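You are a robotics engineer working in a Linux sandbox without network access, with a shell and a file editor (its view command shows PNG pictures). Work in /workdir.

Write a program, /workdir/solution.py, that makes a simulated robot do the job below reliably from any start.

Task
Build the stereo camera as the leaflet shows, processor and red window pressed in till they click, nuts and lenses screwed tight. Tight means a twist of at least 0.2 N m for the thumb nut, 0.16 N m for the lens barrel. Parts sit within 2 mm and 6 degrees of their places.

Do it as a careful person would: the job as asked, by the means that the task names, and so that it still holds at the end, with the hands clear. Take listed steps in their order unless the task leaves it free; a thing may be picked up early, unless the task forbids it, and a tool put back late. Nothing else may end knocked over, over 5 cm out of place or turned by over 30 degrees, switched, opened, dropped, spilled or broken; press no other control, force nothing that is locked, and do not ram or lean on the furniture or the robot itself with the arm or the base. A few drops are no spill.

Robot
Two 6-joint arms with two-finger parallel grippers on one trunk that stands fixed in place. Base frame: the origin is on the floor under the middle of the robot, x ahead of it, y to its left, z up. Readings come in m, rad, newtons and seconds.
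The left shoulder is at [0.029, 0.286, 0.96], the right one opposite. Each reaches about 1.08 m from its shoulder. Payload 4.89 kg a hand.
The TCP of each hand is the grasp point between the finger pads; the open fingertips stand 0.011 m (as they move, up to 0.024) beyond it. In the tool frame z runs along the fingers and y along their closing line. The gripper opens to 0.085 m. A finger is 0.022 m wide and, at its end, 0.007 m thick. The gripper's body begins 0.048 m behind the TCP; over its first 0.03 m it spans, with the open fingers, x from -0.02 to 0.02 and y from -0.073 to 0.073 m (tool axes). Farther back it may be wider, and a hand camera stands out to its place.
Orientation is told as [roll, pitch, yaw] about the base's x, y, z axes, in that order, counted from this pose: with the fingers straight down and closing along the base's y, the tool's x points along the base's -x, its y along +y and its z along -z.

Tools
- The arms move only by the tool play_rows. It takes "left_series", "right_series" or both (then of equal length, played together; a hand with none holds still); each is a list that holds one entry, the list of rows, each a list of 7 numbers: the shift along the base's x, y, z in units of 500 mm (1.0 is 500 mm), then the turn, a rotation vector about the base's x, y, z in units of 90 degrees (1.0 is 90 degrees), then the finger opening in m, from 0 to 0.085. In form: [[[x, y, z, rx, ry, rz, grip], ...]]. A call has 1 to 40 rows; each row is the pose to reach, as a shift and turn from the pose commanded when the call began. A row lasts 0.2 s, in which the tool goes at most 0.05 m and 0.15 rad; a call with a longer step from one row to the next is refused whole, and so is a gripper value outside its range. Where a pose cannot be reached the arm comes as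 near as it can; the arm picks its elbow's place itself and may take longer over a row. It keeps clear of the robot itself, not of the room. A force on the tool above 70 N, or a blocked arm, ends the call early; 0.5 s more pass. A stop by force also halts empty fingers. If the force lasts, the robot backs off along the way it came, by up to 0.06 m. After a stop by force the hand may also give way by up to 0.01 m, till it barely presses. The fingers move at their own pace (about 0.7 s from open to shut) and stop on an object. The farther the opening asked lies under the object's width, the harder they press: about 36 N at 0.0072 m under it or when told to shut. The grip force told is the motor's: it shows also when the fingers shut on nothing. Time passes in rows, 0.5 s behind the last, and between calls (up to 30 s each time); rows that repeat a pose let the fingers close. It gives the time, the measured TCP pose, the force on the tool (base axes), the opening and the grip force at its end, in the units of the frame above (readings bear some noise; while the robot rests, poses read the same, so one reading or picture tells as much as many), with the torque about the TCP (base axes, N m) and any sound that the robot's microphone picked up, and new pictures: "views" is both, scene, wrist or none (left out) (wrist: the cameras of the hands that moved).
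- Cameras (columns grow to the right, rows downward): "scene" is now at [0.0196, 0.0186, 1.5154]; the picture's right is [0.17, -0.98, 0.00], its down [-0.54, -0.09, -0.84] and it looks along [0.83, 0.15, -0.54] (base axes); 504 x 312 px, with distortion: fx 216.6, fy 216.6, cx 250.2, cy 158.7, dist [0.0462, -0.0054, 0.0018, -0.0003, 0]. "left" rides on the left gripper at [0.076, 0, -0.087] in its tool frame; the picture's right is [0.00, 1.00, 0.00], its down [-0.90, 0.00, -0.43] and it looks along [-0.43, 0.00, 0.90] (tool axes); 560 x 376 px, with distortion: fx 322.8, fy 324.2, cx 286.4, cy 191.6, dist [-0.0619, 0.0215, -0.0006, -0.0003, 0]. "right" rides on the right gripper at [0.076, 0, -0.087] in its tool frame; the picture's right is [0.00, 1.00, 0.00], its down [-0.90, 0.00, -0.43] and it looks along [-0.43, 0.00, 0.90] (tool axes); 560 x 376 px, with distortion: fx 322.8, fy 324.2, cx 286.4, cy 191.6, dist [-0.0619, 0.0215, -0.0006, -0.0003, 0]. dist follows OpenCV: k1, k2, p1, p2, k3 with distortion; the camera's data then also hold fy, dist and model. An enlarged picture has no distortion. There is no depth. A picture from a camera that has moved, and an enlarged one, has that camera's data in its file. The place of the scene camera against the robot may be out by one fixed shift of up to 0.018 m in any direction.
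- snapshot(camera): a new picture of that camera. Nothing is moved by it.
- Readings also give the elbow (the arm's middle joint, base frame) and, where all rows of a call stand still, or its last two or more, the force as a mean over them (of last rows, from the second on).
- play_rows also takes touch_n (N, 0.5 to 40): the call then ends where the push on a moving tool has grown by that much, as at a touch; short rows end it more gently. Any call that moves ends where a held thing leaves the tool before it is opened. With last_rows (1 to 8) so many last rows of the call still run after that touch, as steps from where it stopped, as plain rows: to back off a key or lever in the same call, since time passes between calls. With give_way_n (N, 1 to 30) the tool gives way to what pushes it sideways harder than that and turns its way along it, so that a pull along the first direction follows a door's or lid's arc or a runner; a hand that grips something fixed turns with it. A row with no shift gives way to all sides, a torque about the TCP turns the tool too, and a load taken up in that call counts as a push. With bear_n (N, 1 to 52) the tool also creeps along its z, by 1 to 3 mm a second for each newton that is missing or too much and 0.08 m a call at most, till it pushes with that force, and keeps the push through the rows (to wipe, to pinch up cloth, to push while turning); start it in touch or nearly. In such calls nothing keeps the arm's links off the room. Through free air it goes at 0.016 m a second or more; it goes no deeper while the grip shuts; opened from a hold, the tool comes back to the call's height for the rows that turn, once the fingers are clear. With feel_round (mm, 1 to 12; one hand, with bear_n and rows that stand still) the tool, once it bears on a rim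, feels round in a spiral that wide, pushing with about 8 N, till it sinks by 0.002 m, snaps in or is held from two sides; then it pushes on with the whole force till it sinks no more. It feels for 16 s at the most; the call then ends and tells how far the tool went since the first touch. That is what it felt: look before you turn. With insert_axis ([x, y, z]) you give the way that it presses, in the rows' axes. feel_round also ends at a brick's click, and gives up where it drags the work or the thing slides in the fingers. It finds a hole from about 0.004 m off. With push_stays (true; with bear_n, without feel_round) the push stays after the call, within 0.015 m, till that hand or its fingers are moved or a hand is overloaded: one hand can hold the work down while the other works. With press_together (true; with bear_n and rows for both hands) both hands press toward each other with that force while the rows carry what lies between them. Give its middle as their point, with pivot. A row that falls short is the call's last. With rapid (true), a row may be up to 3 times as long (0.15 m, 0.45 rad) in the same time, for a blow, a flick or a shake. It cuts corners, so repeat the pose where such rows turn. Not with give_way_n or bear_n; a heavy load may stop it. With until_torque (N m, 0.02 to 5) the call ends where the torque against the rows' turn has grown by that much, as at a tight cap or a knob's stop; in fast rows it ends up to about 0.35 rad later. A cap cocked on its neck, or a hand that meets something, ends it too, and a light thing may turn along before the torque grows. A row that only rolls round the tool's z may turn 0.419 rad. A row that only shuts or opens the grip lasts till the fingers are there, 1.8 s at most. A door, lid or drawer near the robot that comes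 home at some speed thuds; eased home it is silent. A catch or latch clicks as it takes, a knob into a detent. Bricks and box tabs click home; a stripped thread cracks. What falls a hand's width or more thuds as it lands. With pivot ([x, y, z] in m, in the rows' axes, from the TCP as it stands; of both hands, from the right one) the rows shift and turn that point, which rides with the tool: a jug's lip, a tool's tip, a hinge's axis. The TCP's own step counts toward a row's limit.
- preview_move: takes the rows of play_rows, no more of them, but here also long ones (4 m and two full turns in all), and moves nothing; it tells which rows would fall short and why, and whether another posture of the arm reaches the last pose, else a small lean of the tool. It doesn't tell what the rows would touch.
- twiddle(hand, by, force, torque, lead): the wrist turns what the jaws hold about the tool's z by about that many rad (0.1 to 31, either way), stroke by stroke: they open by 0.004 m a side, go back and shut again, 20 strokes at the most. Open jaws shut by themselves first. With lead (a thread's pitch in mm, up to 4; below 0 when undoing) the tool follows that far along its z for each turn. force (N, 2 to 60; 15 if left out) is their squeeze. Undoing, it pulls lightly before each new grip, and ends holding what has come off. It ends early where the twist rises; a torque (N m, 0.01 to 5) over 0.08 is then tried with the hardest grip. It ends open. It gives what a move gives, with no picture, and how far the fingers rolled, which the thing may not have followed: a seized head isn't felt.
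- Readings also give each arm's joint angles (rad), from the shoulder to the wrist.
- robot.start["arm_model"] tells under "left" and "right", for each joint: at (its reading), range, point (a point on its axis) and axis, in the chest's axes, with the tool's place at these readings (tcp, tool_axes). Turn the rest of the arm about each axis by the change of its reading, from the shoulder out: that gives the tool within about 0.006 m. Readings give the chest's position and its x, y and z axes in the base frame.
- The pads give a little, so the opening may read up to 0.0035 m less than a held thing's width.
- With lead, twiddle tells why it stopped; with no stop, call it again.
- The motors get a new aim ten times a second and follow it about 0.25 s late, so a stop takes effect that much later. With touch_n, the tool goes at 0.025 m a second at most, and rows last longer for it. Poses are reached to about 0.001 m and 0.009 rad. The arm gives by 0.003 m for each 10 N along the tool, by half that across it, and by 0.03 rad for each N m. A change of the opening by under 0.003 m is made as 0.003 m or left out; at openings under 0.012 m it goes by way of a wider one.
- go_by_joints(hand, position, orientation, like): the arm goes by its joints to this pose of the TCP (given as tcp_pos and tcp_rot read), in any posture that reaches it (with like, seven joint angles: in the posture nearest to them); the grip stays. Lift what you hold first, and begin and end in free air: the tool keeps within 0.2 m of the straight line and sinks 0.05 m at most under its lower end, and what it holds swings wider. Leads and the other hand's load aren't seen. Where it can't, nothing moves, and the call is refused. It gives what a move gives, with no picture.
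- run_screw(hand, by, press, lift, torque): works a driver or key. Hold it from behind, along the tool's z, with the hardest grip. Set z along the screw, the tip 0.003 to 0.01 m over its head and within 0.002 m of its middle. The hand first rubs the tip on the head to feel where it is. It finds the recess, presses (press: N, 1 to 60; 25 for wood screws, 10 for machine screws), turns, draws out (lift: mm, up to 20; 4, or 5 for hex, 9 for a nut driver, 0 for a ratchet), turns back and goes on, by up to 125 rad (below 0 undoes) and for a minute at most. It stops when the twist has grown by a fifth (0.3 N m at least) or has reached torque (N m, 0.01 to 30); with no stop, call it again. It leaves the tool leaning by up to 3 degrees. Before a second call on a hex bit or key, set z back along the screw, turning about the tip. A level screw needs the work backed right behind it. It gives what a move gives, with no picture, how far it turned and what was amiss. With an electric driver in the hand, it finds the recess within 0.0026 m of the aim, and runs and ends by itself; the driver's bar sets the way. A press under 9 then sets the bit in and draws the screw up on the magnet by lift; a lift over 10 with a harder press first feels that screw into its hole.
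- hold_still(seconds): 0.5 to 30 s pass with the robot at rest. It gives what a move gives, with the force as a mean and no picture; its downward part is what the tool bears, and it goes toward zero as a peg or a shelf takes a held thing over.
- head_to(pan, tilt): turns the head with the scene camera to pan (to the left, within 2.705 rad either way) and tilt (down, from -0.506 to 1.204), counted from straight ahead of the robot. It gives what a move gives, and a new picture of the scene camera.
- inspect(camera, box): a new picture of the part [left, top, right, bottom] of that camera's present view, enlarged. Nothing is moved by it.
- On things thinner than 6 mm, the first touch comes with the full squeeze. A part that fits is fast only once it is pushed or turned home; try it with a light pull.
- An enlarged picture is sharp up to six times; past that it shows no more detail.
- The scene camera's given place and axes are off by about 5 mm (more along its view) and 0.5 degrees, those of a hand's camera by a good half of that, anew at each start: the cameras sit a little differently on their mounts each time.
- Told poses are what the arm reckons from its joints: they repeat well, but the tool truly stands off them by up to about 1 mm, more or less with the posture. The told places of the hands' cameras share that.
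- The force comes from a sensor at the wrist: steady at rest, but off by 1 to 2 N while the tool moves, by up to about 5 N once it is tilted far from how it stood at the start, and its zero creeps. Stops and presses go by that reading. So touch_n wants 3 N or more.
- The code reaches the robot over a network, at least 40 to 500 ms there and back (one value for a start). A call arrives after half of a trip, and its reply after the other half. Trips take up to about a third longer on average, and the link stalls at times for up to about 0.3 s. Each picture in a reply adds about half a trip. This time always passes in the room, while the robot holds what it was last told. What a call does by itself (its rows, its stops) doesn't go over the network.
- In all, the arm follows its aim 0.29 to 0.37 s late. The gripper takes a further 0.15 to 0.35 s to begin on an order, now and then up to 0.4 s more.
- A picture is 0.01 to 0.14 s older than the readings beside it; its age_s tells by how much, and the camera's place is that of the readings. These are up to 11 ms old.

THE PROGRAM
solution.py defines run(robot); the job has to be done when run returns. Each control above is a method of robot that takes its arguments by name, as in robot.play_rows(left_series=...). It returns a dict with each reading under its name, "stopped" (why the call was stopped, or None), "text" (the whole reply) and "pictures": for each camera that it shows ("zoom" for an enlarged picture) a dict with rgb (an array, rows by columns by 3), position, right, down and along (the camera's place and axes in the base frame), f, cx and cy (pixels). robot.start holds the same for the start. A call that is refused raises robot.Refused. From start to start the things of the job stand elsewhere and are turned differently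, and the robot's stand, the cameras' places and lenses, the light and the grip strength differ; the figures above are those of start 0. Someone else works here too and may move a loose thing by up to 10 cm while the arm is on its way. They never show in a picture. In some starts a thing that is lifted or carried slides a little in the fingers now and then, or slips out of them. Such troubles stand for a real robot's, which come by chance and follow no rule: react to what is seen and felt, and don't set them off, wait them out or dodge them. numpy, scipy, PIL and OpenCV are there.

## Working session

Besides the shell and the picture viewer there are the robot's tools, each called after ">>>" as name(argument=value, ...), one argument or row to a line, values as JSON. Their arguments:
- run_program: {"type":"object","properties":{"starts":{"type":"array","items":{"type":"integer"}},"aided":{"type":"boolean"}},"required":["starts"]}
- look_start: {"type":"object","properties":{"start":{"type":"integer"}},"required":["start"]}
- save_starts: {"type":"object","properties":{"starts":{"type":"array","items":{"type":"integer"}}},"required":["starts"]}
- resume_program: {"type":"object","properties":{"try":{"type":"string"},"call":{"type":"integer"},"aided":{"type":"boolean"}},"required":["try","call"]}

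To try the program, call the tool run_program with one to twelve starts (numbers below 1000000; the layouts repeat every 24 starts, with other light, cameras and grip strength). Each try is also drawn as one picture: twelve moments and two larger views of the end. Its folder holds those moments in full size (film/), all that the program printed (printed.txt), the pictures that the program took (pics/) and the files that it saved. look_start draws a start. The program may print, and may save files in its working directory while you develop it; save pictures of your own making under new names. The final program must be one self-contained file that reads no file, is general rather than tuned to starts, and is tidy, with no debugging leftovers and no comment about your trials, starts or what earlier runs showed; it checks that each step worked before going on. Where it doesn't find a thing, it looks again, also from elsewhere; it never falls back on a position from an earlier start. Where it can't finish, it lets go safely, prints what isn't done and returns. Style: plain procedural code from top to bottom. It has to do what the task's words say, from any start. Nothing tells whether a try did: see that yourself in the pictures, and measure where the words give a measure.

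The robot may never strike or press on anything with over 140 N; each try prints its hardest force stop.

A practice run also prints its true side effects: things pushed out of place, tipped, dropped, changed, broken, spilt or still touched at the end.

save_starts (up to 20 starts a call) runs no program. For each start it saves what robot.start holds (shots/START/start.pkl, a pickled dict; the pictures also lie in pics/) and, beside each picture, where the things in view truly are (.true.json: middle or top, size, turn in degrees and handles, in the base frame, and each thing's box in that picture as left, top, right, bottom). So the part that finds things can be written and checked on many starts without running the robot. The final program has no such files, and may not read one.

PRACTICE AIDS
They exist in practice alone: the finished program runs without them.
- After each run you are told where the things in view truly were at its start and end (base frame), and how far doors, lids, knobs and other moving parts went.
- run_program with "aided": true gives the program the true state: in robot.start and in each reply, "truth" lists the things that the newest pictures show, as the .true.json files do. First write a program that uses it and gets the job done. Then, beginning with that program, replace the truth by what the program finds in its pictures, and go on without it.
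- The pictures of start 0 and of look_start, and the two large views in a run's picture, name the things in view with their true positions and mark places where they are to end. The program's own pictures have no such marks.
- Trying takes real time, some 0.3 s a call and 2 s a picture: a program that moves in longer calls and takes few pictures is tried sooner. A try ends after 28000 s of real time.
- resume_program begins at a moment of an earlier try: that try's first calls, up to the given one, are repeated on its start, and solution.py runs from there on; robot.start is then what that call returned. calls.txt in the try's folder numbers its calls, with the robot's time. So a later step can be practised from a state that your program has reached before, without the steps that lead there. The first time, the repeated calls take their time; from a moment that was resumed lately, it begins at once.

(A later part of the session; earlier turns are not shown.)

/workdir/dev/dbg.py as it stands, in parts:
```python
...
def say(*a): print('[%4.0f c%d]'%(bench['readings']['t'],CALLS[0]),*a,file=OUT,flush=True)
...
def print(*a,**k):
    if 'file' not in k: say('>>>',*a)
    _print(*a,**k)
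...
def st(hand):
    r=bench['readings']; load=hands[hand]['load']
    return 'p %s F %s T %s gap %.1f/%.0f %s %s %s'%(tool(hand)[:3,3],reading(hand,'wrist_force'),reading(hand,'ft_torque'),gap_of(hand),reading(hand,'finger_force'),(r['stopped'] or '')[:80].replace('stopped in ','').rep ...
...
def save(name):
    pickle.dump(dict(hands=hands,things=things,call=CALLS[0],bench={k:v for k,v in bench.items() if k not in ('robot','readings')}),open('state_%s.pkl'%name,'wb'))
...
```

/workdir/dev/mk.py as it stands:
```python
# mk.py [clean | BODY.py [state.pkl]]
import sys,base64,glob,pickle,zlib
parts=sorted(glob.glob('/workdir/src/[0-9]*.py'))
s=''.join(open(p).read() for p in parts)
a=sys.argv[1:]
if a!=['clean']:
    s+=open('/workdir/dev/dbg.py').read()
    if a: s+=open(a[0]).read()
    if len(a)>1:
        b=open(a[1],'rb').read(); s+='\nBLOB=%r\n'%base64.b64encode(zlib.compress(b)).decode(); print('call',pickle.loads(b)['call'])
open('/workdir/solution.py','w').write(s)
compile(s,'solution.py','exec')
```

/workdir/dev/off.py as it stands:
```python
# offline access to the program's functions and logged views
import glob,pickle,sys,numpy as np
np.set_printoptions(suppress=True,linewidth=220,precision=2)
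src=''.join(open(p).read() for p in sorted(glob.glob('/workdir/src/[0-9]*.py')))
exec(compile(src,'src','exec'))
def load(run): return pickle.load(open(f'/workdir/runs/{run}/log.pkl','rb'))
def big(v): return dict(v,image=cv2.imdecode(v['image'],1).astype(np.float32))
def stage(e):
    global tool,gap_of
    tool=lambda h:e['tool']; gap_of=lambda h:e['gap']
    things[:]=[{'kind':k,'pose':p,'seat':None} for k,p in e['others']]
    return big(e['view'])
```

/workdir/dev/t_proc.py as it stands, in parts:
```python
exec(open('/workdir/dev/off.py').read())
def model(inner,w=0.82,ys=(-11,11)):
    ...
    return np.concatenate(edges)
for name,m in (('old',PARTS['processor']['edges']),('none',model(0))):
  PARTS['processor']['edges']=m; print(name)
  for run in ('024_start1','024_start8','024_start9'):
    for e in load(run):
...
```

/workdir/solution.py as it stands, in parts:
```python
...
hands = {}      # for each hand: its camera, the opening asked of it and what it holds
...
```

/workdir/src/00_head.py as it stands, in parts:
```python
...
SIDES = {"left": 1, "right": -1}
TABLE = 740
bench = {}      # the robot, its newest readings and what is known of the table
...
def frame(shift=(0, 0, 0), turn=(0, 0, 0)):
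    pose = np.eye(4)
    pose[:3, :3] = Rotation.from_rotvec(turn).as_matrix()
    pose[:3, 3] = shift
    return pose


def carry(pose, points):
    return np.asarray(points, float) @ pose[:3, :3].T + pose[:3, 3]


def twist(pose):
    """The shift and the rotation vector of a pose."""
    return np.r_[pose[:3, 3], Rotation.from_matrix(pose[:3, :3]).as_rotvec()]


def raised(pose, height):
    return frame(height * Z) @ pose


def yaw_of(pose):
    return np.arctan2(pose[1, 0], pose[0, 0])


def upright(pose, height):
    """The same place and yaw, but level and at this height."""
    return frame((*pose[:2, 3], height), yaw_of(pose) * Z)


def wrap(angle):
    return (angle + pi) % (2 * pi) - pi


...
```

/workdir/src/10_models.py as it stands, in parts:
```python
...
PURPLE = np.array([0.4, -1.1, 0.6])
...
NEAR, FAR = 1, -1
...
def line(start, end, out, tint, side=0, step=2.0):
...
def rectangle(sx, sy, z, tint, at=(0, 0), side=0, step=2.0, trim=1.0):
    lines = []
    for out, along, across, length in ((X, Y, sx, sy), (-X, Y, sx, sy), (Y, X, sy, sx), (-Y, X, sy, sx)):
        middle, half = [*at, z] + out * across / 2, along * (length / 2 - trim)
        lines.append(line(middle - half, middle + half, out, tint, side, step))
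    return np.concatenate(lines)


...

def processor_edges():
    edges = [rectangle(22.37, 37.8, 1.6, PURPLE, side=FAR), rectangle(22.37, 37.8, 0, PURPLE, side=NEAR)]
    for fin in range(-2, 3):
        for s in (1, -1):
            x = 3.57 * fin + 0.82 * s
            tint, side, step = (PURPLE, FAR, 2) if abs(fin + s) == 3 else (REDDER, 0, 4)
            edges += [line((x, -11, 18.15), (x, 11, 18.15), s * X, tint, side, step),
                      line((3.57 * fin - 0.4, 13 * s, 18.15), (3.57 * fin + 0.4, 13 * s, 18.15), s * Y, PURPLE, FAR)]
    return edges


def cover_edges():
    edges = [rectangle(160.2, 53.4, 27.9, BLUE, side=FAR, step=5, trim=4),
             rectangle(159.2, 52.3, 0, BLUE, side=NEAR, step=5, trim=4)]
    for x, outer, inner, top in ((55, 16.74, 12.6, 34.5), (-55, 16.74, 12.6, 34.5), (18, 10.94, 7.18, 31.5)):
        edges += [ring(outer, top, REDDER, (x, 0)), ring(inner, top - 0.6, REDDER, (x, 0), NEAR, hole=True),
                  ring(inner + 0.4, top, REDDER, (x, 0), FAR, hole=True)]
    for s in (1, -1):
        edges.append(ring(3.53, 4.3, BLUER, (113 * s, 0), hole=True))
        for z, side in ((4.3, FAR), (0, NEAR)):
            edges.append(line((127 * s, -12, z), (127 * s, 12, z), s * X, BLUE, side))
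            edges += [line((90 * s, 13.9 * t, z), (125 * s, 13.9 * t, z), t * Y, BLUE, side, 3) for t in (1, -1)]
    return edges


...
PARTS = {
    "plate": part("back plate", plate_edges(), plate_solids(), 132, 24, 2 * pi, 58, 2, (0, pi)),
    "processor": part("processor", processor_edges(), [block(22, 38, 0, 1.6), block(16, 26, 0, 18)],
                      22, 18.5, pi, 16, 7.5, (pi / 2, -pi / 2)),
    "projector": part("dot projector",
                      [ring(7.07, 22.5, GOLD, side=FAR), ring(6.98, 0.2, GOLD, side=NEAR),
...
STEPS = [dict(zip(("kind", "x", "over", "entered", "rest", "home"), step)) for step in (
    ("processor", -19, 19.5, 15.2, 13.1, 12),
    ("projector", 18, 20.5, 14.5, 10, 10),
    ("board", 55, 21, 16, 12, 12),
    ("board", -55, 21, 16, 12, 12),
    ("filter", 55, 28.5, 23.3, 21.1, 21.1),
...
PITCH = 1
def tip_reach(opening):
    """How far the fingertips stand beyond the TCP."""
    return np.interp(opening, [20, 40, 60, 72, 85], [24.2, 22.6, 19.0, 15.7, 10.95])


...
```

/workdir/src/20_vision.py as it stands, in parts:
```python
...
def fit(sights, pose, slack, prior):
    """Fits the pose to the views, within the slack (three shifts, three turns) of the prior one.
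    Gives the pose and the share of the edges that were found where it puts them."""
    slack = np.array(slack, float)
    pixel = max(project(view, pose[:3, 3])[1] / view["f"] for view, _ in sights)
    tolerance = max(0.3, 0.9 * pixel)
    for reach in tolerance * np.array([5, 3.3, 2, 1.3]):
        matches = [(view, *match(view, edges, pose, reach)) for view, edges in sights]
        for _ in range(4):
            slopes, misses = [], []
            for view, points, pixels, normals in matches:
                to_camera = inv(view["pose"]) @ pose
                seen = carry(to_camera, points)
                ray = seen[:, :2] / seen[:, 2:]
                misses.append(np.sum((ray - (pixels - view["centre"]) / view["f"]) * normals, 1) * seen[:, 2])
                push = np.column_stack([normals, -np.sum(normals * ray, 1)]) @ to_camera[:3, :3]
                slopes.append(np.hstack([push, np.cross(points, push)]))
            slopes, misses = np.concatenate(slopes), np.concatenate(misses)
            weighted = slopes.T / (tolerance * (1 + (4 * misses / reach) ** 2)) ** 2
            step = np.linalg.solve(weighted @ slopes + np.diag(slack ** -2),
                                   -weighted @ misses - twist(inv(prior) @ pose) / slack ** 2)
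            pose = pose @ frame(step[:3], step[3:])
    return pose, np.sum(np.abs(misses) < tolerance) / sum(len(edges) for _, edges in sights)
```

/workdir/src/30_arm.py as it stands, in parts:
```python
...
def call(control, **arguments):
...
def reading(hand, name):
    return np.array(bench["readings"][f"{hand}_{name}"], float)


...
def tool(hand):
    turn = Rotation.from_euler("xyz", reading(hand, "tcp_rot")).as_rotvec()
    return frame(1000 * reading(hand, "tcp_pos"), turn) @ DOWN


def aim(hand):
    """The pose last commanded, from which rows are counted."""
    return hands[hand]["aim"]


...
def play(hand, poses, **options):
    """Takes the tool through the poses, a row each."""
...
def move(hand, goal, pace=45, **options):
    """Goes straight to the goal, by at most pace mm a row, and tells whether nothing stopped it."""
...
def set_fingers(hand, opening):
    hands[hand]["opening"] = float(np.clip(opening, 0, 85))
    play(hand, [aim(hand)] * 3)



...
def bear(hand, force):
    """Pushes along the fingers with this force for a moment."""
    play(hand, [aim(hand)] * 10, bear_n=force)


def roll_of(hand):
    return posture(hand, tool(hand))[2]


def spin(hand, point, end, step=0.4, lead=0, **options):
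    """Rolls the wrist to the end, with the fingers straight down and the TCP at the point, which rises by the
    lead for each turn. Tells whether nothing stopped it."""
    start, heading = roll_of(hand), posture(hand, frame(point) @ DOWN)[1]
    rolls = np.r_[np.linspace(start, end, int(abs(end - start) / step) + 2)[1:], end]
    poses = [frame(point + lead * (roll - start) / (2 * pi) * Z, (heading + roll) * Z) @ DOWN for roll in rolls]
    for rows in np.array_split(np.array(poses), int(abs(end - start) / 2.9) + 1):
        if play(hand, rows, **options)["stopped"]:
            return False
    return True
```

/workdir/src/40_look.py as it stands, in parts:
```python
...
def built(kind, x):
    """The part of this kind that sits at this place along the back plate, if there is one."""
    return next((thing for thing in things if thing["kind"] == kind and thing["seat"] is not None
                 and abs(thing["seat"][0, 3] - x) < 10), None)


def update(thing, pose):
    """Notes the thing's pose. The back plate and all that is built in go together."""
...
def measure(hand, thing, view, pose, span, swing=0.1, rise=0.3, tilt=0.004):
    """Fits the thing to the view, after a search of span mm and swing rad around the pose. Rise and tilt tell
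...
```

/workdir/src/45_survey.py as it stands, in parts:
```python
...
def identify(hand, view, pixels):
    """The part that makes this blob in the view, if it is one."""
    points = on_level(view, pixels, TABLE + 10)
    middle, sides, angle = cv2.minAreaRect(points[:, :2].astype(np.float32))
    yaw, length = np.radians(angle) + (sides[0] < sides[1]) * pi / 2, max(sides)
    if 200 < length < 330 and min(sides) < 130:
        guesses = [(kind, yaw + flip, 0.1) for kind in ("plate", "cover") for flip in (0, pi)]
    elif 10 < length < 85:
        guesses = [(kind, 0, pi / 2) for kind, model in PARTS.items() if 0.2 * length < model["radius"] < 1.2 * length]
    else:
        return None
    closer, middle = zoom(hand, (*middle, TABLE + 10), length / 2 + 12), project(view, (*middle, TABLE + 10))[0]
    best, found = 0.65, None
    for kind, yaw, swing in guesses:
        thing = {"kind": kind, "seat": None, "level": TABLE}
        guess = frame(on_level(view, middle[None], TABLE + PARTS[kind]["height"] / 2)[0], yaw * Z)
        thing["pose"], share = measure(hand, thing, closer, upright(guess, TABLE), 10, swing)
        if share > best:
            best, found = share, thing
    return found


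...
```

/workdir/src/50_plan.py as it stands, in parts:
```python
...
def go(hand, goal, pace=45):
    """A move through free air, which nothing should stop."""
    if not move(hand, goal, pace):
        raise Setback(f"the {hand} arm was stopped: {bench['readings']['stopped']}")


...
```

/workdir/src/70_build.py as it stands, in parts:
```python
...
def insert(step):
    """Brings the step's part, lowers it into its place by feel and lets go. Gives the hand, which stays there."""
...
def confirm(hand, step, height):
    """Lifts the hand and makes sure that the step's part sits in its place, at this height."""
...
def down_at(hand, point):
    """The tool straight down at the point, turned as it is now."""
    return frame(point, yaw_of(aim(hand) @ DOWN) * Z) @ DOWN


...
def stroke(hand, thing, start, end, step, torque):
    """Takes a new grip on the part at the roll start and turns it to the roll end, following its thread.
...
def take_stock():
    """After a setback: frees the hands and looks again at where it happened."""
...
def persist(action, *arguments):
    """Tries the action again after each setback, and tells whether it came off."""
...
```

```bash
cd /workdir; export OMP_NUM_THREADS=1 OPENBLAS_NUM_THREADS=1; cat > dev/t_fit.py <<'EOF'
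exec(open('/workdir/dev/off.py').read())
import re
def model(w=22.37,l=37.8,fw=0.82):
    edges = [rectangle(w, l, 1.6, PURPLE, side=FAR,step=1.3), rectangle(w, l, 0, PURPLE, side=NEAR,step=1.3)]
    for s in (1,-1):
        edges += [line((s*(7.14+fw), -11, 18.15), (s*(7.14+fw), 11, 18.15), s * X, PURPLE,FAR)]
        edges += [line((3.57 * fin - 0.4, 13 * s, 18.15), (3.57 * fin + 0.4, 13 * s, 18.15), s * Y, PURPLE, FAR) for fin in range(-2,3)]
    return np.concatenate(edges)
PARTS['processor']['edges']=model(22.0,37.8,0.7)
runs=sys.argv[1:] or ('024_start1','024_start8','024_start9')
L={r:[e for e in load(r) if e['kind'] in PARTS and e['kind']!='plate' and abs(e['gap']-PARTS[e['kind']]['width'])<2 and e['share']>0.5] for r in runs}
fsrc=open('/workdir/src/20_vision.py').read()
for name,sub in (('old','(4 * misses / reach)'),('floor.3','(misses / max(reach/4,0.3))'),('floor.5','(misses / max(reach/4,0.5))'),('half','(2*misses / reach)')):
  exec(fsrc.replace('(4 * misses / reach)',sub)); res={}
  for run in runs:
    rows=[]
    for e in L[run]:
        v=stage(e); th={'kind':e['kind']}
        p,s=measure(e['hand'],th,v,e['pose0'],*e['args'][0],**e['args'][1])
        ih=inv(e['tool'])@p
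        rows.append((e['hand'],e['kind'],ih[1,3],s,np.degrees(wrap(2*(yaw_of(p)-yaw_of(e['tool'])-pi/2))/2),twist(inv(e['pose0'])@p),e['args'][0][0]))
    for h in SIDES:
        R=[r for r in rows if r[0]==h]
        if R:
            m=np.median([r[2] for r in R])
            for r in R: res.setdefault(r[1],[]).append((r[2]-m,r[3],r[4]))
  print(name,{k:(round(float(np.sqrt(np.mean(np.array(v)[:,0]**2))),2),round(float(np.mean(np.array(v)[:,1])),2)) for k,v in res.items()},np.array(res['processor'])[:,2])
EOF
python3 dev/t_fit.py
```

```text
old {'processor': (0.06, 0.92), 'projector': (0.05, 0.96), 'board': (0.05, 0.68), 'filter': (0.05, 0.96), 'cover': (2.24, 0.9), 'nut': (0.06, 0.85), 'window': (0.07, 0.97), 'lens': (0.08, 0.96)} [-0.33 -0.08  0.18 -0.09  0.08 -0.59 -0.23  0.46  0.22  0.26  0.28  0.15  0.29]
floor.3 {'processor': (0.06, 1.0), 'projector': (0.05, 0.96), 'board': (0.05, 0.69), 'filter': (0.03, 0.96), 'cover': (2.23, 0.9), 'nut': (0.03, 0.84), 'window': (0.09, 0.97), 'lens': (0.06, 0.96)} [-0.24 -0.02  0.1  -0.15 -0.11 -0.68 -0.33  0.44  0.13  0.13  0.26  0.12  0.27]
floor.5 {'processor': (0.07, 1.0), 'projector': (0.08, 0.96), 'board': (0.07, 0.7), 'filter': (0.02, 0.96), 'cover': (2.23, 0.91), 'nut': (0.04, 0.84), 'window': (0.09, 0.97), 'lens': (0.06, 0.96)} [-0.16 -0.02  0.1  -0.17 -0.12 -0.66 -0.37  0.43  0.13  0.15  0.21  0.11  0.21]
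half {'processor': (0.06, 0.96), 'projector': (0.06, 0.96), 'board': (0.05, 0.69), 'filter': (0.03, 0.96), 'cover': (2.23, 0.9), 'nut': (0.04, 0.84), 'window': (0.08, 0.97), 'lens': (0.07, 0.96)} [-0.32 -0.07  0.13 -0.11 -0.02 -0.66 -0.25  0.45  0.16  0.13  0.34  0.16  0.31]
```

```bash
cd /workdir; python3 - <<'EOF'
import re
def sub(f,a,b):
    s=open(f).read(); assert s.count(a)==1,(f,a,s.count(a)); open(f,'w').write(s.replace(a,b))
s=open('src/10_models.py').read()
i,j=s.index('def processor_edges'),s.index('def cover_edges')
s=s[:i]+'''def processor_edges():
    edges = [rectangle(22, 37.8, z, PURPLE, side=side, step=1.3) for z, side in ((1.6, FAR), (0, NEAR))]
    for s in (1, -1):
        edges.append(line((7.84 * s, -11, 18.15), (7.84 * s, 11, 18.15), s * X, PURPLE, FAR))
        edges += [line((fin - 0.4, 13 * s, 18.15), (fin + 0.4, 13 * s, 18.15), s * Y, PURPLE, FAR)
                  for fin in 3.57 * np.arange(-2, 3)]
    return edges


'''+s[j:]
open('src/10_models.py','w').write(s)
sub('src/20_vision.py','(4 * misses / reach)','(misses / max(reach / 4, 0.3))')
sub('src/45_survey.py','''        guesses = [(kind, 0, pi / 2) for kind, model in PARTS.items() if 0.2 * length < model["radius"] < 1.2 * length]
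''','''        guesses = [(kind, turn, pi / 4 + 0.1) for kind, model in PARTS.items()
                   if 0.2 * length < model["radius"] < 1.2 * length for turn in np.arange(0, model["period"] or 1, pi / 2)]
''')
EOF
cat > dev/b_torque.py <<'EOF'

def tr(hand):
    r=bench['robot'].snapshot(camera='scene'); CALLS[0]+=1
    T=[t for t in r['truth'] if 'plate' in t['name'] or 'nut' in t['name'] and t['centre'][2]>0.755 or 'cover' in t['name']]
    return [(t['name'][:8],t['yaw'],t['centre']) for t in T]
def exp(hand,thing,start,end,pace,torque,bear_n=None,top=False):
    model=PARTS[thing['kind']]
    o={}
    if torque: o['until_torque']=torque
    if bear_n: o['bear_n']=bear_n
    if top:
        go(hand,raised(aim(hand),16),10); set_fingers(hand,12)
        point=carry(thing['pose'],(15+tip_reach(12))*Z); spin(hand,point+4*Z,start); move(hand,raised(aim(hand),-7),1.2,touch_n=3); point=aim(hand)[:3,3].copy()
        T0=reading(hand,'ft_torque')[2]; bear(hand,bear_n); point=aim(hand)[:3,3].copy()
    else:
        point = carry(thing["pose"], (model["grip_at"]+2 + tip_reach(model["width"])) * Z)
        spin(hand,point,start); T0=reading(hand,'ft_torque')[2]; set_fingers(hand,0)
    T1=reading(hand,'ft_torque')[2]; z0=tool(hand)[2,3]
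    try: spin(hand,point,end,pace,PITCH,**o)
    except Setback as s: say('refused',s)
    msg='EXP top %d pace %.2f tq %s bear %s: open T %.2f shut T %.2f rolled %.2f dz %.1f %s'%(top,pace,torque,bear_n,T0,T1,start-roll_of(hand),tool(hand)[2,3]-z0,st(hand))
    if top:
        go(hand,raised(aim(hand),8),4); set_fingers(hand,model['width']+8); go(hand,down_at(hand,carry(thing["pose"], (model["grip_at"]+2 + tip_reach(model["width"])) * Z)),4)
    else: set_fingers(hand,model['width']+8)
    say(msg,tr(hand))
    if bear_n and not top: say(bench['readings']['text'][:0])
def body(robot):
    persist(look_over_table); persist(lay_out_plate)
    for s in STEPS[:7]: persist(carry_out,s)
    step=STEPS[7]
    for k in range(4):
        try: hand=insert(step); confirm(hand,step,step['rest']); break
        except Setback as s: say('>>>',s); take_stock()
    thing=built('nut',113); model=PARTS['nut']
    grip = down_at(hand, carry(thing["pose"], (model["grip_at"] + tip_reach(model["width"])) * Z))
    set_fingers(hand, model["width"] + 8); go(hand, raised(grip, model["height"]), 10); move(hand, grip, 4, touch_n=6)
    for k in range(16):
        stiff = stroke(hand, thing, 2.7, -2.7, 0.4 if k<6 else 0.15, 0.08)
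        thing["seat"][2, 3] = max(thing["seat"][2, 3] - PITCH * (2.7 - roll_of(hand)) / (2 * pi), step["home"])
        update(thing, upright(thing["pose"], TABLE + thing["seat"][2, 3]))
        if stiff: break
    say('down',tr(hand)); save('down_c%d'%CALLS[0])
    exp(hand,thing,0.4,-0.4,0.05,0.12,6)
    exp(hand,thing,0.4,-0.4,0.05,0.16,6)
    exp(hand,thing,0.4,-0.4,0.05,0.2,6)
    exp(hand,thing,0.4,-0.4,0.05,0.24,6)
    exp(hand,thing,0.4,-0.4,0.05,0.28,6)
    exp(hand,thing,0.4,-0.4,0.05,0.28)
    exp(hand,thing,0.4,-0.4,0.15,0.32,6)
    exp(hand,thing,0.4,-0.4,0.4,0.35,6)
    exp(hand,thing,0.4,-0.4,0.05,0.3,30,True)
    exp(hand,thing,0.4,-0.4,0.05,0.35,45,True)
    exp(hand,thing,0.4,-0.4,0.05,0.4,45,True)
EOF
python3 dev/mk.py dev/b_torque.py
```

```text
(no output)
```

>>> run_program(
  starts=[2,9,8],
  aided=true,
)

```text
start 2: the program crashed; ended at 437 s after 268 calls; force stops 0; side effects: none; picture: runs/025_start2/film.png
truly, at the start (base frame, m): back plate middle [0.776, 0.258, 0.752], turned 79.0 degrees; sensor board middle [0.678, 0.325, 0.747], turned 118.0 degrees; filter cell middle [0.707, 0.445, 0.747], turned 59.0 degrees; sensor board middle [0.647, -0.24, 0.747], turned 7.0 degrees; filter cell middle [0.654, 0.175, 0.747], turned -49.0 degrees; dot projector middle [0.726, -0.173, 0.752], turned -31.0 degrees; front cover middle [0.911, 0.097, 0.757], turned 88.0 degrees; processor module middle [0.857, 0.429, 0.749], turned -100.0 degrees; thumb nut middle [0.911, 0.327, 0.747], turned 56.0 degrees; thumb nut middle [0.762, -0.217, 0.747], turned 82.0 degrees; projector window middle [0.711, -0.001, 0.748], turned -56.0 degrees; lens barrel middle [0.92, 0.434, 0.756], turned -161.0 degrees; lens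 barrel middle [0.647, 0.048, 0.756], turned -138.0 degrees
truly, at the end (base frame, m): back plate middle [0.776, 0.257, 0.752], turned 78.0 degrees; sensor board middle [0.787, 0.311, 0.759], turned 78.0 degrees; filter cell middle [0.788, 0.311, 0.768], turned 78.0 degrees; filter cell middle [0.765, 0.203, 0.768], turned -45.0 degrees; front cover middle [0.776, 0.257, 0.768], turned 78.0 degrees; processor module middle [0.772, 0.238, 0.762], turned -101.0 degrees; thumb nut middle [0.799, 0.368, 0.762], turned 101.0 degrees; thumb nut middle [0.762, -0.217, 0.747], turned 82.0 degrees; projector window middle [0.711, -0.001, 0.748], turned -56.0 degrees; lens barrel middle [0.92, 0.434, 0.756], turned -161.0 degrees; lens barrel middle [0.647, 0.048, 0.756], turned -138.0 degrees; wooden sleeve middle [0.815, 0.745, 0.808], turned -90.0 degrees
Traceback (most recent call last):
  File "solution.py", line 375, in call
    reply = getattr(bench["robot"], control)(**arguments)
Refused: row 1 steps farther than a row can; nothing moved

During handling of the above exception, another exception occurred:

Traceback (most recent call last):
  File "solution.py", line 1286, in run
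    elif 'body' in globals(): set_up(robot); body(robot)
                                             ~~~~^^^^^^^
  File "solution.py", line 1335, in body
    exp(hand,thing,0.4,-0.4,0.05,0.12,6)
    ~~~^^^^^^^^^^^^^^^^^^^^^^^^^^^^^^^^^
  File "solution.py", line 1309, in exp
    spin(hand,point,start); T0=reading(hand,'ft_torque')[2]; set_fingers(hand,0)
    ~~~~^^^^^^^^^^^^^^^^^^
  File "solution.py", line 488, in spin
    if play(hand, rows, **options)["stopped"]:
       ~~~~^^^^^^^^^^^^^^^^^^^^^^^
  File "solution.py", line 431, in play
    reply = call("play_rows", **{f"{hand}_series": [rows]}, **options)
  File "solution.py", line 1249, in call
    r=_call(control,**a); CALLS[0]+=1
  File "solution.py", line 377, in call
    raise Setback(f"{control} was refused: {refusal}")
<run_path>.Setback: play_rows was refused: row 1 steps farther than a row can; nothing moved

start 9: the program crashed; ended at 570 s after 326 calls; force stops 0; side effects: none; picture: runs/025_start9/film.png
truly, at the start (base frame, m): back plate middle [0.741, 0.107, 0.752], turned 108.0 degrees; sensor board middle [0.658, 0.349, 0.747], turned 149.0 degrees; filter cell middle [0.707, -0.108, 0.747], turned 146.0 degrees; sensor board middle [0.716, -0.256, 0.747], turned 27.0 degrees; filter cell middle [0.762, -0.065, 0.747], turned 15.0 degrees; dot projector middle [0.687, -0.168, 0.752], turned -116.0 degrees; front cover middle [0.943, 0.31, 0.757], turned -71.0 degrees; processor module middle [0.799, 0.437, 0.749], turned 163.0 degrees; thumb nut middle [0.744, 0.393, 0.747], turned -108.0 degrees; thumb nut middle [0.634, 0.072, 0.747], turned 158.0 degrees; projector window middle [0.853, -0.178, 0.748], turned 58.0 degrees; lens barrel middle [0.727, 0.298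, 0.756], turned 163.0 degrees; lens barrel middle [0.964, 0.127, 0.756], turned 47.0 degrees
truly, at the end (base frame, m): back plate middle [0.709, 0.103, 0.752], turned 91.0 degrees; sensor board middle [0.708, 0.158, 0.759], turned 91.0 degrees; filter cell middle [0.708, 0.159, 0.768], turned 132.0 degrees; front cover middle [0.709, 0.104, 0.767], turned 91.0 degrees; processor module middle [0.71, 0.084, 0.762], turned 91.0 degrees; thumb nut middle [0.744, 0.393, 0.747], turned -108.0 degrees; thumb nut middle [0.707, 0.216, 0.762], turned 88.0 degrees; lens barrel middle [0.727, 0.298, 0.756], turned 163.0 degrees; lens barrel middle [0.964, 0.127, 0.756], turned 47.0 degrees
Traceback (most recent call last):
  File "solution.py", line 375, in call
    reply = getattr(bench["robot"], control)(**arguments)
Refused: row 1 steps farther than a row can; nothing moved

During handling of the above exception, another exception occurred:

Traceback (most recent call last):
  File "solution.py", line 1286, in run
    elif 'body' in globals(): set_up(robot); body(robot)
                                             ~~~~^^^^^^^
  File "solution.py", line 1344, in body
    exp(hand,thing,0.4,-0.4,0.05,0.35,45,True)
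    ~~~^^^^^^^^^^^^^^^^^^^^^^^^^^^^^^^^^^^^^^^
  File "solution.py", line 1305, in exp
    point=carry(thing['pose'],(15+tip_reach(12))*Z); spin(hand,point+4*Z,start); move(hand,raised(aim(hand),-7),1.2,touch_n=3); point=aim(hand)[:3,3].copy()
                                                     ~~~~^^^^^^^^^^^^^^^^^^^^^^
  File "solution.py", line 488, in spin
    if play(hand, rows, **options)["stopped"]:
       ~~~~^^^^^^^^^^^^^^^^^^^^^^^
  File "solution.py", line 431, in play
    reply = call("play_rows", **{f"{hand}_series": [rows]}, **options)
  File "solution.py", line 1249, in call
    r=_call(control,**a); CALLS[0]+=1
  File "solution.py", line 377, in call
    raise Setback(f"{control} was refused: {refusal}")
<run_path>.Setback: play_rows was refused: row 1 steps farther than a row can; nothing moved

start 8: the program crashed; ended at 581 s after 299 calls; force stops 0; side effects: none; picture: runs/025_start8/film.png
truly, at the start (base frame, m): back plate middle [0.792, 0.06, 0.752], turned 88.0 degrees; sensor board middle [0.796, 0.305, 0.747], turned 91.0 degrees; filter cell middle [0.782, 0.248, 0.747], turned -80.0 degrees; sensor board middle [0.712, 0.049, 0.747], turned -76.0 degrees; filter cell middle [0.932, -0.122, 0.747], turned 160.0 degrees; dot projector middle [0.761, -0.113, 0.752], turned -24.0 degrees; front cover middle [0.965, 0.091, 0.757], turned -69.0 degrees; processor module middle [0.897, 0.28, 0.749], turned 116.0 degrees; thumb nut middle [0.86, 0.164, 0.747], turned 69.0 degrees; thumb nut middle [0.873, -0.124, 0.747], turned -145.0 degrees; projector window middle [0.818, -0.293, 0.748], turned 47.0 degrees; lens barrel middle [0.77, 0.416, 0.756], turned 31.0 degrees; lens barrel middle [0.714, -0.063,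 0.756], turned 150.0 degrees
truly, at the end (base frame, m): back plate middle [0.791, 0.059, 0.752], turned 88.0 degrees; sensor board middle [0.789, 0.004, 0.759], turned 88.0 degrees; filter cell middle [0.793, 0.114, 0.768], turned -82.0 degrees; sensor board middle [0.793, 0.115, 0.759], turned -92.0 degrees; dot projector middle [0.791, 0.077, 0.762], turned 34.0 degrees; front cover middle [0.791, 0.059, 0.768], turned 88.0 degrees; processor module middle [0.79, 0.04, 0.762], turned 88.0 degrees; thumb nut middle [0.795, 0.172, 0.762], turned 68.0 degrees; thumb nut middle [0.873, -0.124, 0.747], turned -145.0 degrees; projector window middle [0.818, -0.293, 0.748], turned 47.0 degrees; lens barrel middle [0.77, 0.416, 0.756], turned 31.0 degrees; lens barrel middle [0.714, -0.063, 0.756], turned 150.0 degrees; leaflet middle [1.187, -0.057, 0.873], turned -85.0 degrees
Traceback (most recent call last):
  File "solution.py", line 375, in call
    reply = getattr(bench["robot"], control)(**arguments)
Refused: row 1 steps farther than a row can; nothing moved

During handling of the above exception, another exception occurred:

Traceback (most recent call last):
  File "solution.py", line 1286, in run
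    elif 'body' in globals(): set_up(robot); body(robot)
                                             ~~~~^^^^^^^
  File "solution.py", line 1335, in body
    exp(hand,thing,0.4,-0.4,0.05,0.12,6)
    ~~~^^^^^^^^^^^^^^^^^^^^^^^^^^^^^^^^^
  File "solution.py", line 1309, in exp
    spin(hand,point,start); T0=reading(hand,'ft_torque')[2]; set_fingers(hand,0)
    ~~~~^^^^^^^^^^^^^^^^^^
  File "solution.py", line 488, in spin
    if play(hand, rows, **options)["stopped"]:
       ~~~~^^^^^^^^^^^^^^^^^^^^^^^
  File "solution.py", line 431, in play
    reply = call("play_rows", **{f"{hand}_series": [rows]}, **options)
  File "solution.py", line 1249, in call
    r=_call(control,**a); CALLS[0]+=1
  File "solution.py", line 377, in call
    raise Setback(f"{control} was refused: {refusal}")
<run_path>.Setback: play_rows was refused: row 1 steps farther than a row can; nothing moved
```

```bash
cd /workdir; grep -h "EXP\|down \[\|>>>" runs/025_start*/trace.txt | sed 's/row [0-9]* ([a-z]* hand): the torque grew by the amount asked; the commanded/TRIG/' | cut -c1-330; ls runs/025_start*/state_down*
```

```text
[ 437 c267] down [('back pla', 78.0, [0.776, 0.257, 0.752]), ('front co', 78.0, [0.776, 0.257, 0.768]), ('thumb nu', 101.0, [0.799, 0.368, 0.762])]
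[ 580 c298] down [('back pla', 88.0, [0.791, 0.059, 0.752]), ('front co', 88.0, [0.791, 0.059, 0.768]), ('thumb nu', 68.0, [0.795, 0.172, 0.762])]
[ 482 c272] down [('back pla', 108.0, [0.741, 0.108, 0.752]), ('front co', 107.0, [0.741, 0.108, 0.767]), ('thumb nu', 125.0, [0.707, 0.215, 0.762])]
[ 491 c278] EXP top 0 pace 0.05 tq 0.12 bear 6: open T 0.02 shut T 0.01 rolled 0.03 dz 0.0 p [707.  215.5 785.5] F [-0.2 -0.1  1.7] T [ 0.03 -0.02 -0.07] gap 26.0/38 TRIG   [('back pla', 108.0, [0.741, 0.108, 0.752]), ('front co', 107.0, [0.741, 0.108, 0.767]), ('thumb nu', 123.0, [0.707, 0.215, 0.762])]
[ 497 c283] EXP top 0 pace 0.05 tq 0.16 bear 6: open T 0.00 shut T -0.04 rolled 0.05 dz 0.0 p [706.8 215.4 784.6] F [0.7 0.3 0.8] T [-0.02  0.1  -0.06] gap 25.6/38 TRIG   [('back pla', 108.0, [0.741, 0.108, 0.752]), ('front co', 107.0, [0.741, 0.108, 0.767]), ('thumb nu', 120.0, [0.707, 0.215, 0.762])]
[ 504 c288] EXP top 0 pace 0.05 tq 0.2 bear 6: open T 0.02 shut T -0.01 rolled 0.07 dz 0.0 p [706.8 215.3 784.6] F [-0.4  1.   1.8] T [-0.04  0.03 -0.16] gap 25.6/38 TRIG   [('back pla', 108.0, [0.741, 0.108, 0.752]), ('front co', 107.0, [0.741, 0.108, 0.767]), ('thumb nu', 117.0, [0.707, 0.215, 0.762])]
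[ 511 c293] EXP top 0 pace 0.05 tq 0.24 bear 6: open T 0.01 shut T 0.01 rolled 0.12 dz -0.2 p [707.  215.3 784.5] F [0.5 0.8 0.3] T [-0.09  0.08 -0.06] gap 25.6/38 TRIG   [('back pla', 108.0, [0.741, 0.108, 0.752]), ('front co', 107.0, [0.741, 0.108, 0.767]), ('thumb nu', 114.0, [0.707, 0.215, 0.762])]
[ 519 c298] EXP top 0 pace 0.05 tq 0.28 bear 6: open T 0.01 shut T -0.03 rolled 0.20 dz -0.1 p [707.5 215.5 784.4] F [-0.1  0.4  0.8] T [ 0.    0.07 -0.17] gap 25.6/38 TRIG   [('back pla', 108.0, [0.741, 0.108, 0.752]), ('front co', 107.0, [0.741, 0.108, 0.767]), ('thumb nu', 110.0, [0.707, 0.215, 0.762])]
[ 527 c303] EXP top 0 pace 0.05 tq 0.28 bear None: open T 0.00 shut T 0.02 rolled 0.19 dz 0.0 p [707.3 215.4 785. ] F [0.  0.3 0.2] T [-0.04  0.04 -0.15] gap 25.6/38 TRIG   [('back pla', 107.0, [0.741, 0.108, 0.752]), ('front co', 107.0, [0.741, 0.108, 0.767]), ('thumb nu', 110.0, [0.707, 0.215, 0.762])]
[ 535 c308] EXP top 0 pace 0.15 tq 0.32 bear 6: open T 0.01 shut T 0.01 rolled 0.65 dz -1.6 p [707.1 215.3 783.4] F [-0.1  0.2  0.9] T [-0.04  0.04 -0.17] gap 25.6/37 TRIG   [('back pla', 105.0, [0.737, 0.107, 0.752]), ('front co', 105.0, [0.737, 0.107, 0.767]), ('thumb nu', 104.0, [0.706, 0.215, 0.762])]
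[ 542 c313] EXP top 0 pace 0.40 tq 0.35 bear 6: open T 0.02 shut T 0.01 rolled 0.79 dz -1.3 p [707.9 215.5 783.7] F [-0.5  0.4  5.4] T [-0.08  0.05  0.2 ] gap 26.0/38    [('back pla', 91.0, [0.709, 0.103, 0.752]), ('front co', 91.0, [0.709, 0.104, 0.767]), ('thumb nu', 89.0, [0.707, 0.216, 0.762])]
[ 566 c323] EXP top 1 pace 0.05 tq 0.3 bear 30: open T 0.01 shut T 0.00 rolled 0.79 dz 0.2 p [709.7 214.4 794.2] F [-1.3 -3.2 29.5] T [0.13 0.31 0.16] gap 8.4/2    [('back pla', 91.0, [0.709, 0.103, 0.752]), ('front co', 91.0, [0.709, 0.104, 0.767]), ('thumb nu', 88.0, [0.707, 0.216, 0.762])]
runs/025_start2/state_down_c267.pkl
runs/025_start8/state_down_c298.pkl
runs/025_start9/state_down_c272.pkl
```

```bash
cd /workdir; python3 - <<'EOF'
def sub(f,a,b):
    s=open(f).read(); assert s.count(a)==1,(f,a,s.count(a)); open(f,'w').write(s.replace(a,b))
sub('src/30_arm.py','''np.r_[np.linspace(start, end, int(abs(end - start) / step) + 2)[1:], end]''','''np.r_[np.linspace(start, end, int(abs(end - start) / step) + 2), end]''')
s=open('dev/b_torque.py').read()
s=s[:s.index('def body')]+'''def body(robot):
    thing=built('nut',113); hand=[h for h in SIDES if hands[h]['out']][0]
    exp(hand,thing,0.4,-0.4,0.05,0.12)
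    exp(hand,thing,0.4,-0.4,0.05,0.16)
    exp(hand,thing,0.4,-0.4,0.05,0.2)
    exp(hand,thing,0.4,-0.4,0.05,0.24,5)
    exp(hand,thing,0.4,-0.4,0.05,0.24)
    exp(hand,thing,0.4,-0.4,0.05,0.28)
    exp(hand,thing,0.4,-0.4,0.12,0.28)
    exp(hand,thing,0.4,-0.4,0.12,0.28,5)
    exp(hand,thing,0.4,-0.4,0.4,0.28,5)
    exp(hand,thing,0.4,-0.4,0.4,0.28)
    r=call('twiddle',hand=hand,by=0.8,force=60,torque=0.3); say('EXP twiddle',r['text'][-600:],tr(hand))
'''
open('dev/b_torque2.py','w').write(s)
EOF
python3 dev/mk.py dev/b_torque2.py runs/025_start2/state_down_c267.pkl; grep -n twiddle runs/017_start11/solution.py
```

```text
call 267
749:        r=call('twiddle',hand=hand,by=15,force=15,torque=0.3,lead=1.0); hands[hand]['aim']=tool(hand)
750:        print('twiddle',st(hand),height(thing),1000*twist(tool(hand)@inv(home))[3:]); print(r['text'][r['text'].index('fingers rolled'):]); print(r['stopped'])
```

>>> resume_program(
  try="025_start2",
  call=267,
  aided=true,
)

```text
start 2: the program ran to its end; ended at 537 s after 53 calls; force stops 0; side effects: sh cover is still touched; picture: runs/026_start2/film.png
truly, at the start (base frame, m): back plate middle [0.776, 0.258, 0.752], turned 79.0 degrees; sensor board middle [0.678, 0.325, 0.747], turned 118.0 degrees; filter cell middle [0.707, 0.445, 0.747], turned 59.0 degrees; sensor board middle [0.647, -0.24, 0.747], turned 7.0 degrees; filter cell middle [0.654, 0.175, 0.747], turned -49.0 degrees; dot projector middle [0.726, -0.173, 0.752], turned -31.0 degrees; front cover middle [0.911, 0.097, 0.757], turned 88.0 degrees; processor module middle [0.857, 0.429, 0.749], turned -100.0 degrees; thumb nut middle [0.911, 0.327, 0.747], turned 56.0 degrees; thumb nut middle [0.762, -0.217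, 0.747], turned 82.0 degrees; projector window middle [0.711, -0.001, 0.748], turned -56.0 degrees; lens barrel middle [0.92, 0.434, 0.756], turned -161.0 degrees; lens barrel middle [0.647, 0.048, 0.756], turned -138.0 degrees
truly, at the end (base frame, m): back plate middle [0.687, 0.346, 0.752], turned 8.0 degrees; sensor board middle [0.742, 0.354, 0.759], turned 8.0 degrees; filter cell middle [0.742, 0.354, 0.768], turned 7.0 degrees; filter cell middle [0.633, 0.339, 0.768], turned -116.0 degrees; front cover middle [0.687, 0.347, 0.768], turned 7.0 degrees; processor module middle [0.668, 0.344, 0.762], turned -172.0 degrees; thumb nut middle [0.799, 0.361, 0.762], turned 6.0 degrees; thumb nut middle [0.762, -0.217, 0.747], turned 82.0 degrees; projector window middle [0.711, -0.001, 0.748], turned -56.0 degrees; lens barrel middle [0.92, 0.434, 0.756], turned -161.0 degrees; lens barrel middle [0.647, 0.048, 0.756], turned -138.0 degrees; wooden sleeve middle [0.815, 0.745, 0.808], turned -90.0 degrees
```

```bash
cd /workdir; grep -h -A6 "EXP\|down \[\|>>>" runs/026_start*/trace.txt | grep -v "left {" | sed 's/row [0-9]* ([a-z]* hand): the torque grew by the amount asked; the commanded/TRIG/; s/, \[0.[0-9]*, 0.[0-9]*, 0.7[0-9]*\]//g' | cut -c1-400
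```

```text
[ 449 c273] EXP top 0 pace 0.05 tq 0.12 bear None: open T -0.03 shut T -0.03 rolled 0.79 dz -0.1 p [798.5 368.1 784.9] F [ 0.4  0.  -0.1] T [-0.09  0.    0.06] gap 25.5/22    [('back pla', 78.0), ('front co', 78.0), ('thumb nu', 85.0)]
[ 458 c278] EXP top 0 pace 0.05 tq 0.16 bear None: open T -0.02 shut T -0.02 rolled 0.79 dz -0.1 p [798.4 368.1 784.9] F [ 0.2 -0.8 -0.5] T [ 0.09 -0.02  0.06] gap 25.5/22    [('back pla', 78.0), ('front co', 78.0), ('thumb nu', 83.0)]
[ 468 c283] EXP top 0 pace 0.05 tq 0.2 bear None: open T -0.03 shut T -0.02 rolled 0.79 dz -0.1 p [797.9 368.3 784.9] F [-0.7  0.5 -0.1] T [-0.07 -0.08  0.01] gap 25.5/22    [('back pla', 78.0), ('front co', 78.0), ('thumb nu', 81.0)]
[ 479 c288] EXP top 0 pace 0.05 tq 0.24 bear 5: open T -0.03 shut T 0.00 rolled 0.79 dz -2.9 p [798.8 368.3 782.1] F [ 0.5 -0.5  2.5] T [-0.07  0.02  0.06] gap 25.5/22    [('back pla', 78.0), ('front co', 78.0), ('thumb nu', 80.0)]
[ 479 c288] 
[ 489 c293] EXP top 0 pace 0.05 tq 0.24 bear None: open T -0.02 shut T -0.05 rolled 0.79 dz 1.1 p [798.5 367.9 784.2] F [-0.2 -0.7 -2.6] T [ 0.15 -0.16  0.11] gap 25.5/22    [('back pla', 66.0), ('front co', 65.0), ('thumb nu', 67.0)]
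[ 498 c298] EXP top 0 pace 0.05 tq 0.28 bear None: open T -0.03 shut T 0.05 rolled 0.79 dz -0.5 p [798.7 367.9 785. ] F [0.3 0.7 0. ] T [ 0.09 -0.08  0.15] gap 25.5/21    [('back pla', 64.0), ('front co', 64.0), ('thumb nu', 64.0)]
[ 506 c303] EXP top 0 pace 0.12 tq 0.28 bear None: open T -0.02 shut T -0.01 rolled 0.79 dz -0.2 p [797.9 368.4 785.1] F [ 0.8  0.9 -1. ] T [ 0.01 -0.03  0.1 ] gap 25.5/22    [('back pla', 63.0), ('front co', 63.0), ('thumb nu', 63.0)]
[ 514 c308] EXP top 0 pace 0.12 tq 0.28 bear 5: open T -0.02 shut T -0.01 rolled 0.79 dz -2.1 p [798.3 369.1 783.4] F [-2.4  2.2  5.6] T [ 0.07 -0.12  0.13] gap 25.5/22    [('back pla', 63.0), ('front co', 63.0), ('thumb nu', 62.0)]
[ 514 c308] 
[ 522 c313] EXP top 0 pace 0.40 tq 0.28 bear 5: open T -0.02 shut T -0.01 rolled 0.79 dz -2.5 p [798.5 368.3 780.4] F [-2.  -0.1  5.7] T [ 0.06 -0.1   0.14] gap 25.5/21    [('back pla', 62.0), ('front co', 62.0), ('thumb nu', 61.0)]
[ 522 c313] 
[ 528 c318] EXP top 0 pace 0.40 tq 0.28 bear None: open T -0.02 shut T 0.02 rolled 0.79 dz 0.0 p [797.9 367.8 783.8] F [-0.7 -1.9 -2.2] T [ 0.05 -0.05  0.05] gap 25.5/22    [('back pla', 24.0), ('front co', 23.0), ('thumb nu', 22.0)]
[ 537 c320] EXP twiddle gles: [-0.112, 0.812, 0.0, 1.372, 2.18, 1.571, -1.196]
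left_elbow: [0.3671, 0.447, 1.253]
right_tcp_pos: [0.4701, -0.4299, 0.9698]
right_tcp_rot: [-0.003, 0.003, 0.0]
right_wrist_force: [0.0, 0.3, 0.1]
right_mean force: [0.41, -0.04, 0.26]
right_ft_torque: [-0.07, 0.0, 0.0]
```

```bash
cd /workdir; python3 - <<'EOF'
s=open('dev/b_torque.py').read()
s=s[:s.index('def exp')]+'''def exp(hand,thing,start,end,pace,torque,bear_n=None,up=0,still=0):
    model=PARTS[thing['kind']]; o={}
    if torque: o['until_torque']=torque
    if bear_n: o['bear_n']=bear_n
    point = carry(thing["pose"], (model["grip_at"]+up + tip_reach(model["width"])) * Z)
    spin(hand,point,start); spin(hand,point,start); T0=reading(hand,'ft_torque')[2]; set_fingers(hand,0)
    T1=reading(hand,'ft_torque'); z0=tool(hand)[2,3]; a=aim(hand)
    n=int(round((start-end)/pace)); poses=[raised(a@frame(turn=t*Z),-t/6.28) for t in pace*np.arange(1-still,n+1)]
    play(hand,poses,**o)
    msg='EXP still %d pace %.2f tq %s bear %s: open T %.2f shut T %s rolled %.2f z0 %.1f %s'%(still,pace,torque,bear_n,T0,T1,start-roll_of(hand),z0,st(hand))
    set_fingers(hand,model['width']+8)
    say(msg,'z %.1f'%tool(hand)[2,3],tr(hand))
def body(robot):
    thing=built('nut',113); hand=[h for h in SIDES if hands[h]['out']][0]
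    exp(hand,thing,0.3,-0.3,0.05,0.08)
    exp(hand,thing,0.3,-0.3,0.05,0.12,still=1)
    exp(hand,thing,0.3,-0.3,0.05,0.12)
    exp(hand,thing,0.3,-0.3,0.05,0.16)
    exp(hand,thing,0.3,-0.3,0.05,0.2)
    exp(hand,thing,0.3,-0.3,0.05,0.24)
    exp(hand,thing,0.3,-0.3,0.12,0.24)
    exp(hand,thing,0.3,-0.3,0.12,0.24,4)
    exp(hand,thing,0.4,-0.4,0.2,0.24)
    exp(hand,thing,0.6,-0.6,0.4,0.24)
    r=call('twiddle',hand=hand,by=0.8,force=60,torque=0.25); say('EXP twiddle',r['text'][r['text'].index('fingers rolled')-200:].replace('\\n',' '),tr(hand))
'''
open('dev/b_torque2.py','w').write(s)
EOF
python3 dev/mk.py dev/b_torque2.py runs/025_start2/state_down_c267.pkl
```

```text
call 267
```

>>> resume_program(
  try="025_start2",
  call=267,
  aided=true,
)

```text
start 2: the program ran to its end; ended at 529 s after 63 calls; force stops 0; side effects: none; picture: runs/027_start2/film.png
truly, at the start (base frame, m): back plate middle [0.776, 0.258, 0.752], turned 79.0 degrees; sensor board middle [0.678, 0.325, 0.747], turned 118.0 degrees; filter cell middle [0.707, 0.445, 0.747], turned 59.0 degrees; sensor board middle [0.647, -0.24, 0.747], turned 7.0 degrees; filter cell middle [0.654, 0.175, 0.747], turned -49.0 degrees; dot projector middle [0.726, -0.173, 0.752], turned -31.0 degrees; front cover middle [0.911, 0.097, 0.757], turned 88.0 degrees; processor module middle [0.857, 0.429, 0.749], turned -100.0 degrees; thumb nut middle [0.911, 0.327, 0.747], turned 56.0 degrees; thumb nut middle [0.762, -0.217, 0.747], turned 82.0 degrees; projector window middle [0.711, -0.001, 0.748], turned -56.0 degrees; lens barrel middle [0.92, 0.434, 0.756], turned -161.0 degrees; lens barrel middle [0.647, 0.048, 0.756], turned -138.0 degrees
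truly, at the end (base frame, m): back plate middle [0.73, 0.276, 0.752], turned 52.0 degrees; front cover middle [0.73, 0.276, 0.767], turned 52.0 degrees; thumb nut middle [0.799, 0.365, 0.762], turned 54.0 degrees; thumb nut middle [0.762, -0.217, 0.747], turned 82.0 degrees; projector window middle [0.711, -0.001, 0.748], turned -56.0 degrees; lens barrel middle [0.647, 0.048, 0.756], turned -138.0 degrees
```

```bash
cd /workdir; grep -h "EXP\|down \[\|>>>" runs/027_start*/trace.txt | grep -v "left {" | sed 's/row [0-9]* ([a-z]* hand): the torque grew by the amount asked; the commanded/TRIG/; s/, \[0.[0-9]*, 0.[0-9]*, 0.7[0-9]*\]//g' | cut -c1-900
```

```text
[ 446 c274] EXP still 0 pace 0.05 tq 0.08 bear None: open T -0.03 shut T [ 0.02 -0.15  0.  ] rolled 0.01 z0 783.4 p [798.3 368.  783.4] F [ 0.6 -0.3 -0.4] T [ 0.1   0.08 -0.12] gap 25.5/22 TRIG   z 783.4 [('back pla', 79.0), ('front co', 78.0), ('thumb nu', 100.0)]
[ 454 c280] EXP still 1 pace 0.05 tq 0.12 bear None: open T -0.03 shut T [-0.04 -0.11  0.01] rolled 0.07 z0 782.4 p [798.3 368.  782.4] F [-0.9  0.2 -1. ] T [-0.02 -0.08 -0.15] gap 25.5/21 TRIG   z 782.4 [('back pla', 79.0), ('front co', 78.0), ('thumb nu', 96.0)]
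[ 462 c286] EXP still 0 pace 0.05 tq 0.12 bear None: open T -0.03 shut T [-0.04 -0.11 -0.05] rolled 0.01 z0 783.2 p [798.3 368.  783.2] F [-0.2  0.2 -0.3] T [ 0.03 -0.05 -0.13] gap 25.5/22 TRIG   z 783.2 [('back pla', 79.0), ('front co', 78.0), ('thumb nu', 97.0)]
[ 469 c292] EXP still 0 pace 0.05 tq 0.16 bear None: open T -0.02 shut T [-0.02 -0.06 -0.05] rolled 0.08 z0 783.2 p [798.3 368.  783.2] F [-0.6 -0.6 -0.4] T [ 0.06 -0.07 -0.18] gap 25.5/22 TRIG   z 783.2 [('back pla', 79.0), ('front co', 78.0), ('thumb nu', 95.0)]
[ 477 c298] EXP still 0 pace 0.05 tq 0.2 bear None: open T -0.04 shut T [ 0.   -0.04 -0.03] rolled 0.13 z0 783.3 p [798.3 368.  783.3] F [ 0.1  0.1 -0.5] T [-0.02 -0.01 -0.17] gap 25.5/22 TRIG   z 783.3 [('back pla', 79.0), ('front co', 78.0), ('thumb nu', 93.0)]
[ 487 c304] EXP still 0 pace 0.05 tq 0.24 bear None: open T 0.00 shut T [-0.01 -0.02 -0.02] rolled 0.25 z0 783.4 p [798.3 368.1 783.3] F [ 0.1 -0.3 -0.5] T [ 0.04 -0.07 -0.13] gap 25.5/22 TRIG   z 783.3 [('back pla', 78.0), ('front co', 78.0), ('thumb nu', 89.0)]
[ 496 c310] EXP still 0 pace 0.12 tq 0.24 bear None: open T 0.00 shut T [-0.07 -0.06 -0.01] rolled 0.60 z0 783.4 p [798.1 368.2 783.2] F [-1.1 -0.7 -0.1] T [ 0.09 -0.06  0.08] gap 26.0/22    z 783.2 [('back pla', 78.0), ('front co', 78.0), ('thumb nu', 84.0)]
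[ 505 c316] EXP still 0 pace 0.12 tq 0.24 bear 4: open T -0.04 shut T [ 0.02 -0.06 -0.02] rolled 0.35 z0 782.2 p [798.3 368.1 780.5] F [-0.3 -0.3 -0.8] T [ 0.02  0.03 -0.15] gap 25.5/22 TRIG   z 780.5 [('back pla', 79.0), ('front co', 78.0), ('thumb nu', 84.0)]
[ 512 c322] EXP still 0 pace 0.20 tq 0.24 bear None: open T -0.02 shut T [-0.01  0.03 -0.06] rolled 0.14 z0 782.7 p [798.  368.2 782.7] F [-0.8 -0.3 -0.2] T [ 0.06 -0.1  -0.14] gap 26.0/22 TRIG   z 782.7 [('back pla', 78.0), ('front co', 78.0), ('thumb nu', 83.0)]
[ 520 c328] EXP still 0 pace 0.40 tq 0.24 bear None: open T -0.01 shut T [ 0.11 -0.06  0.01] rolled 1.19 z0 782.8 p [798.2 367.9 782.8] F [-0.2 -0.8 -0.3] T [ 0.1  -0.08  0.17] gap 25.5/22    z 782.8 [('back pla', 75.0), ('front co', 75.0), ('thumb nu', 79.0)]
[ 528 c330] EXP twiddle , 2.012, 1.576, -0.354] right_elbow: [0.0009, -0.3911, 1.3799] chest position: [-0.0001, 0.0001, 0.9603] chest axes: [[1.0, 0.0, 0.0], [0.0, 1.0, 0.0], [0.0, 0.0, 1.0]] head pan, tilt: [0.101, 0.782] fingers rolled: 0.803 strokes: 1 [('back pla', 52.0), ('front co', 52.0), ('thumb nu', 54.0)]
```

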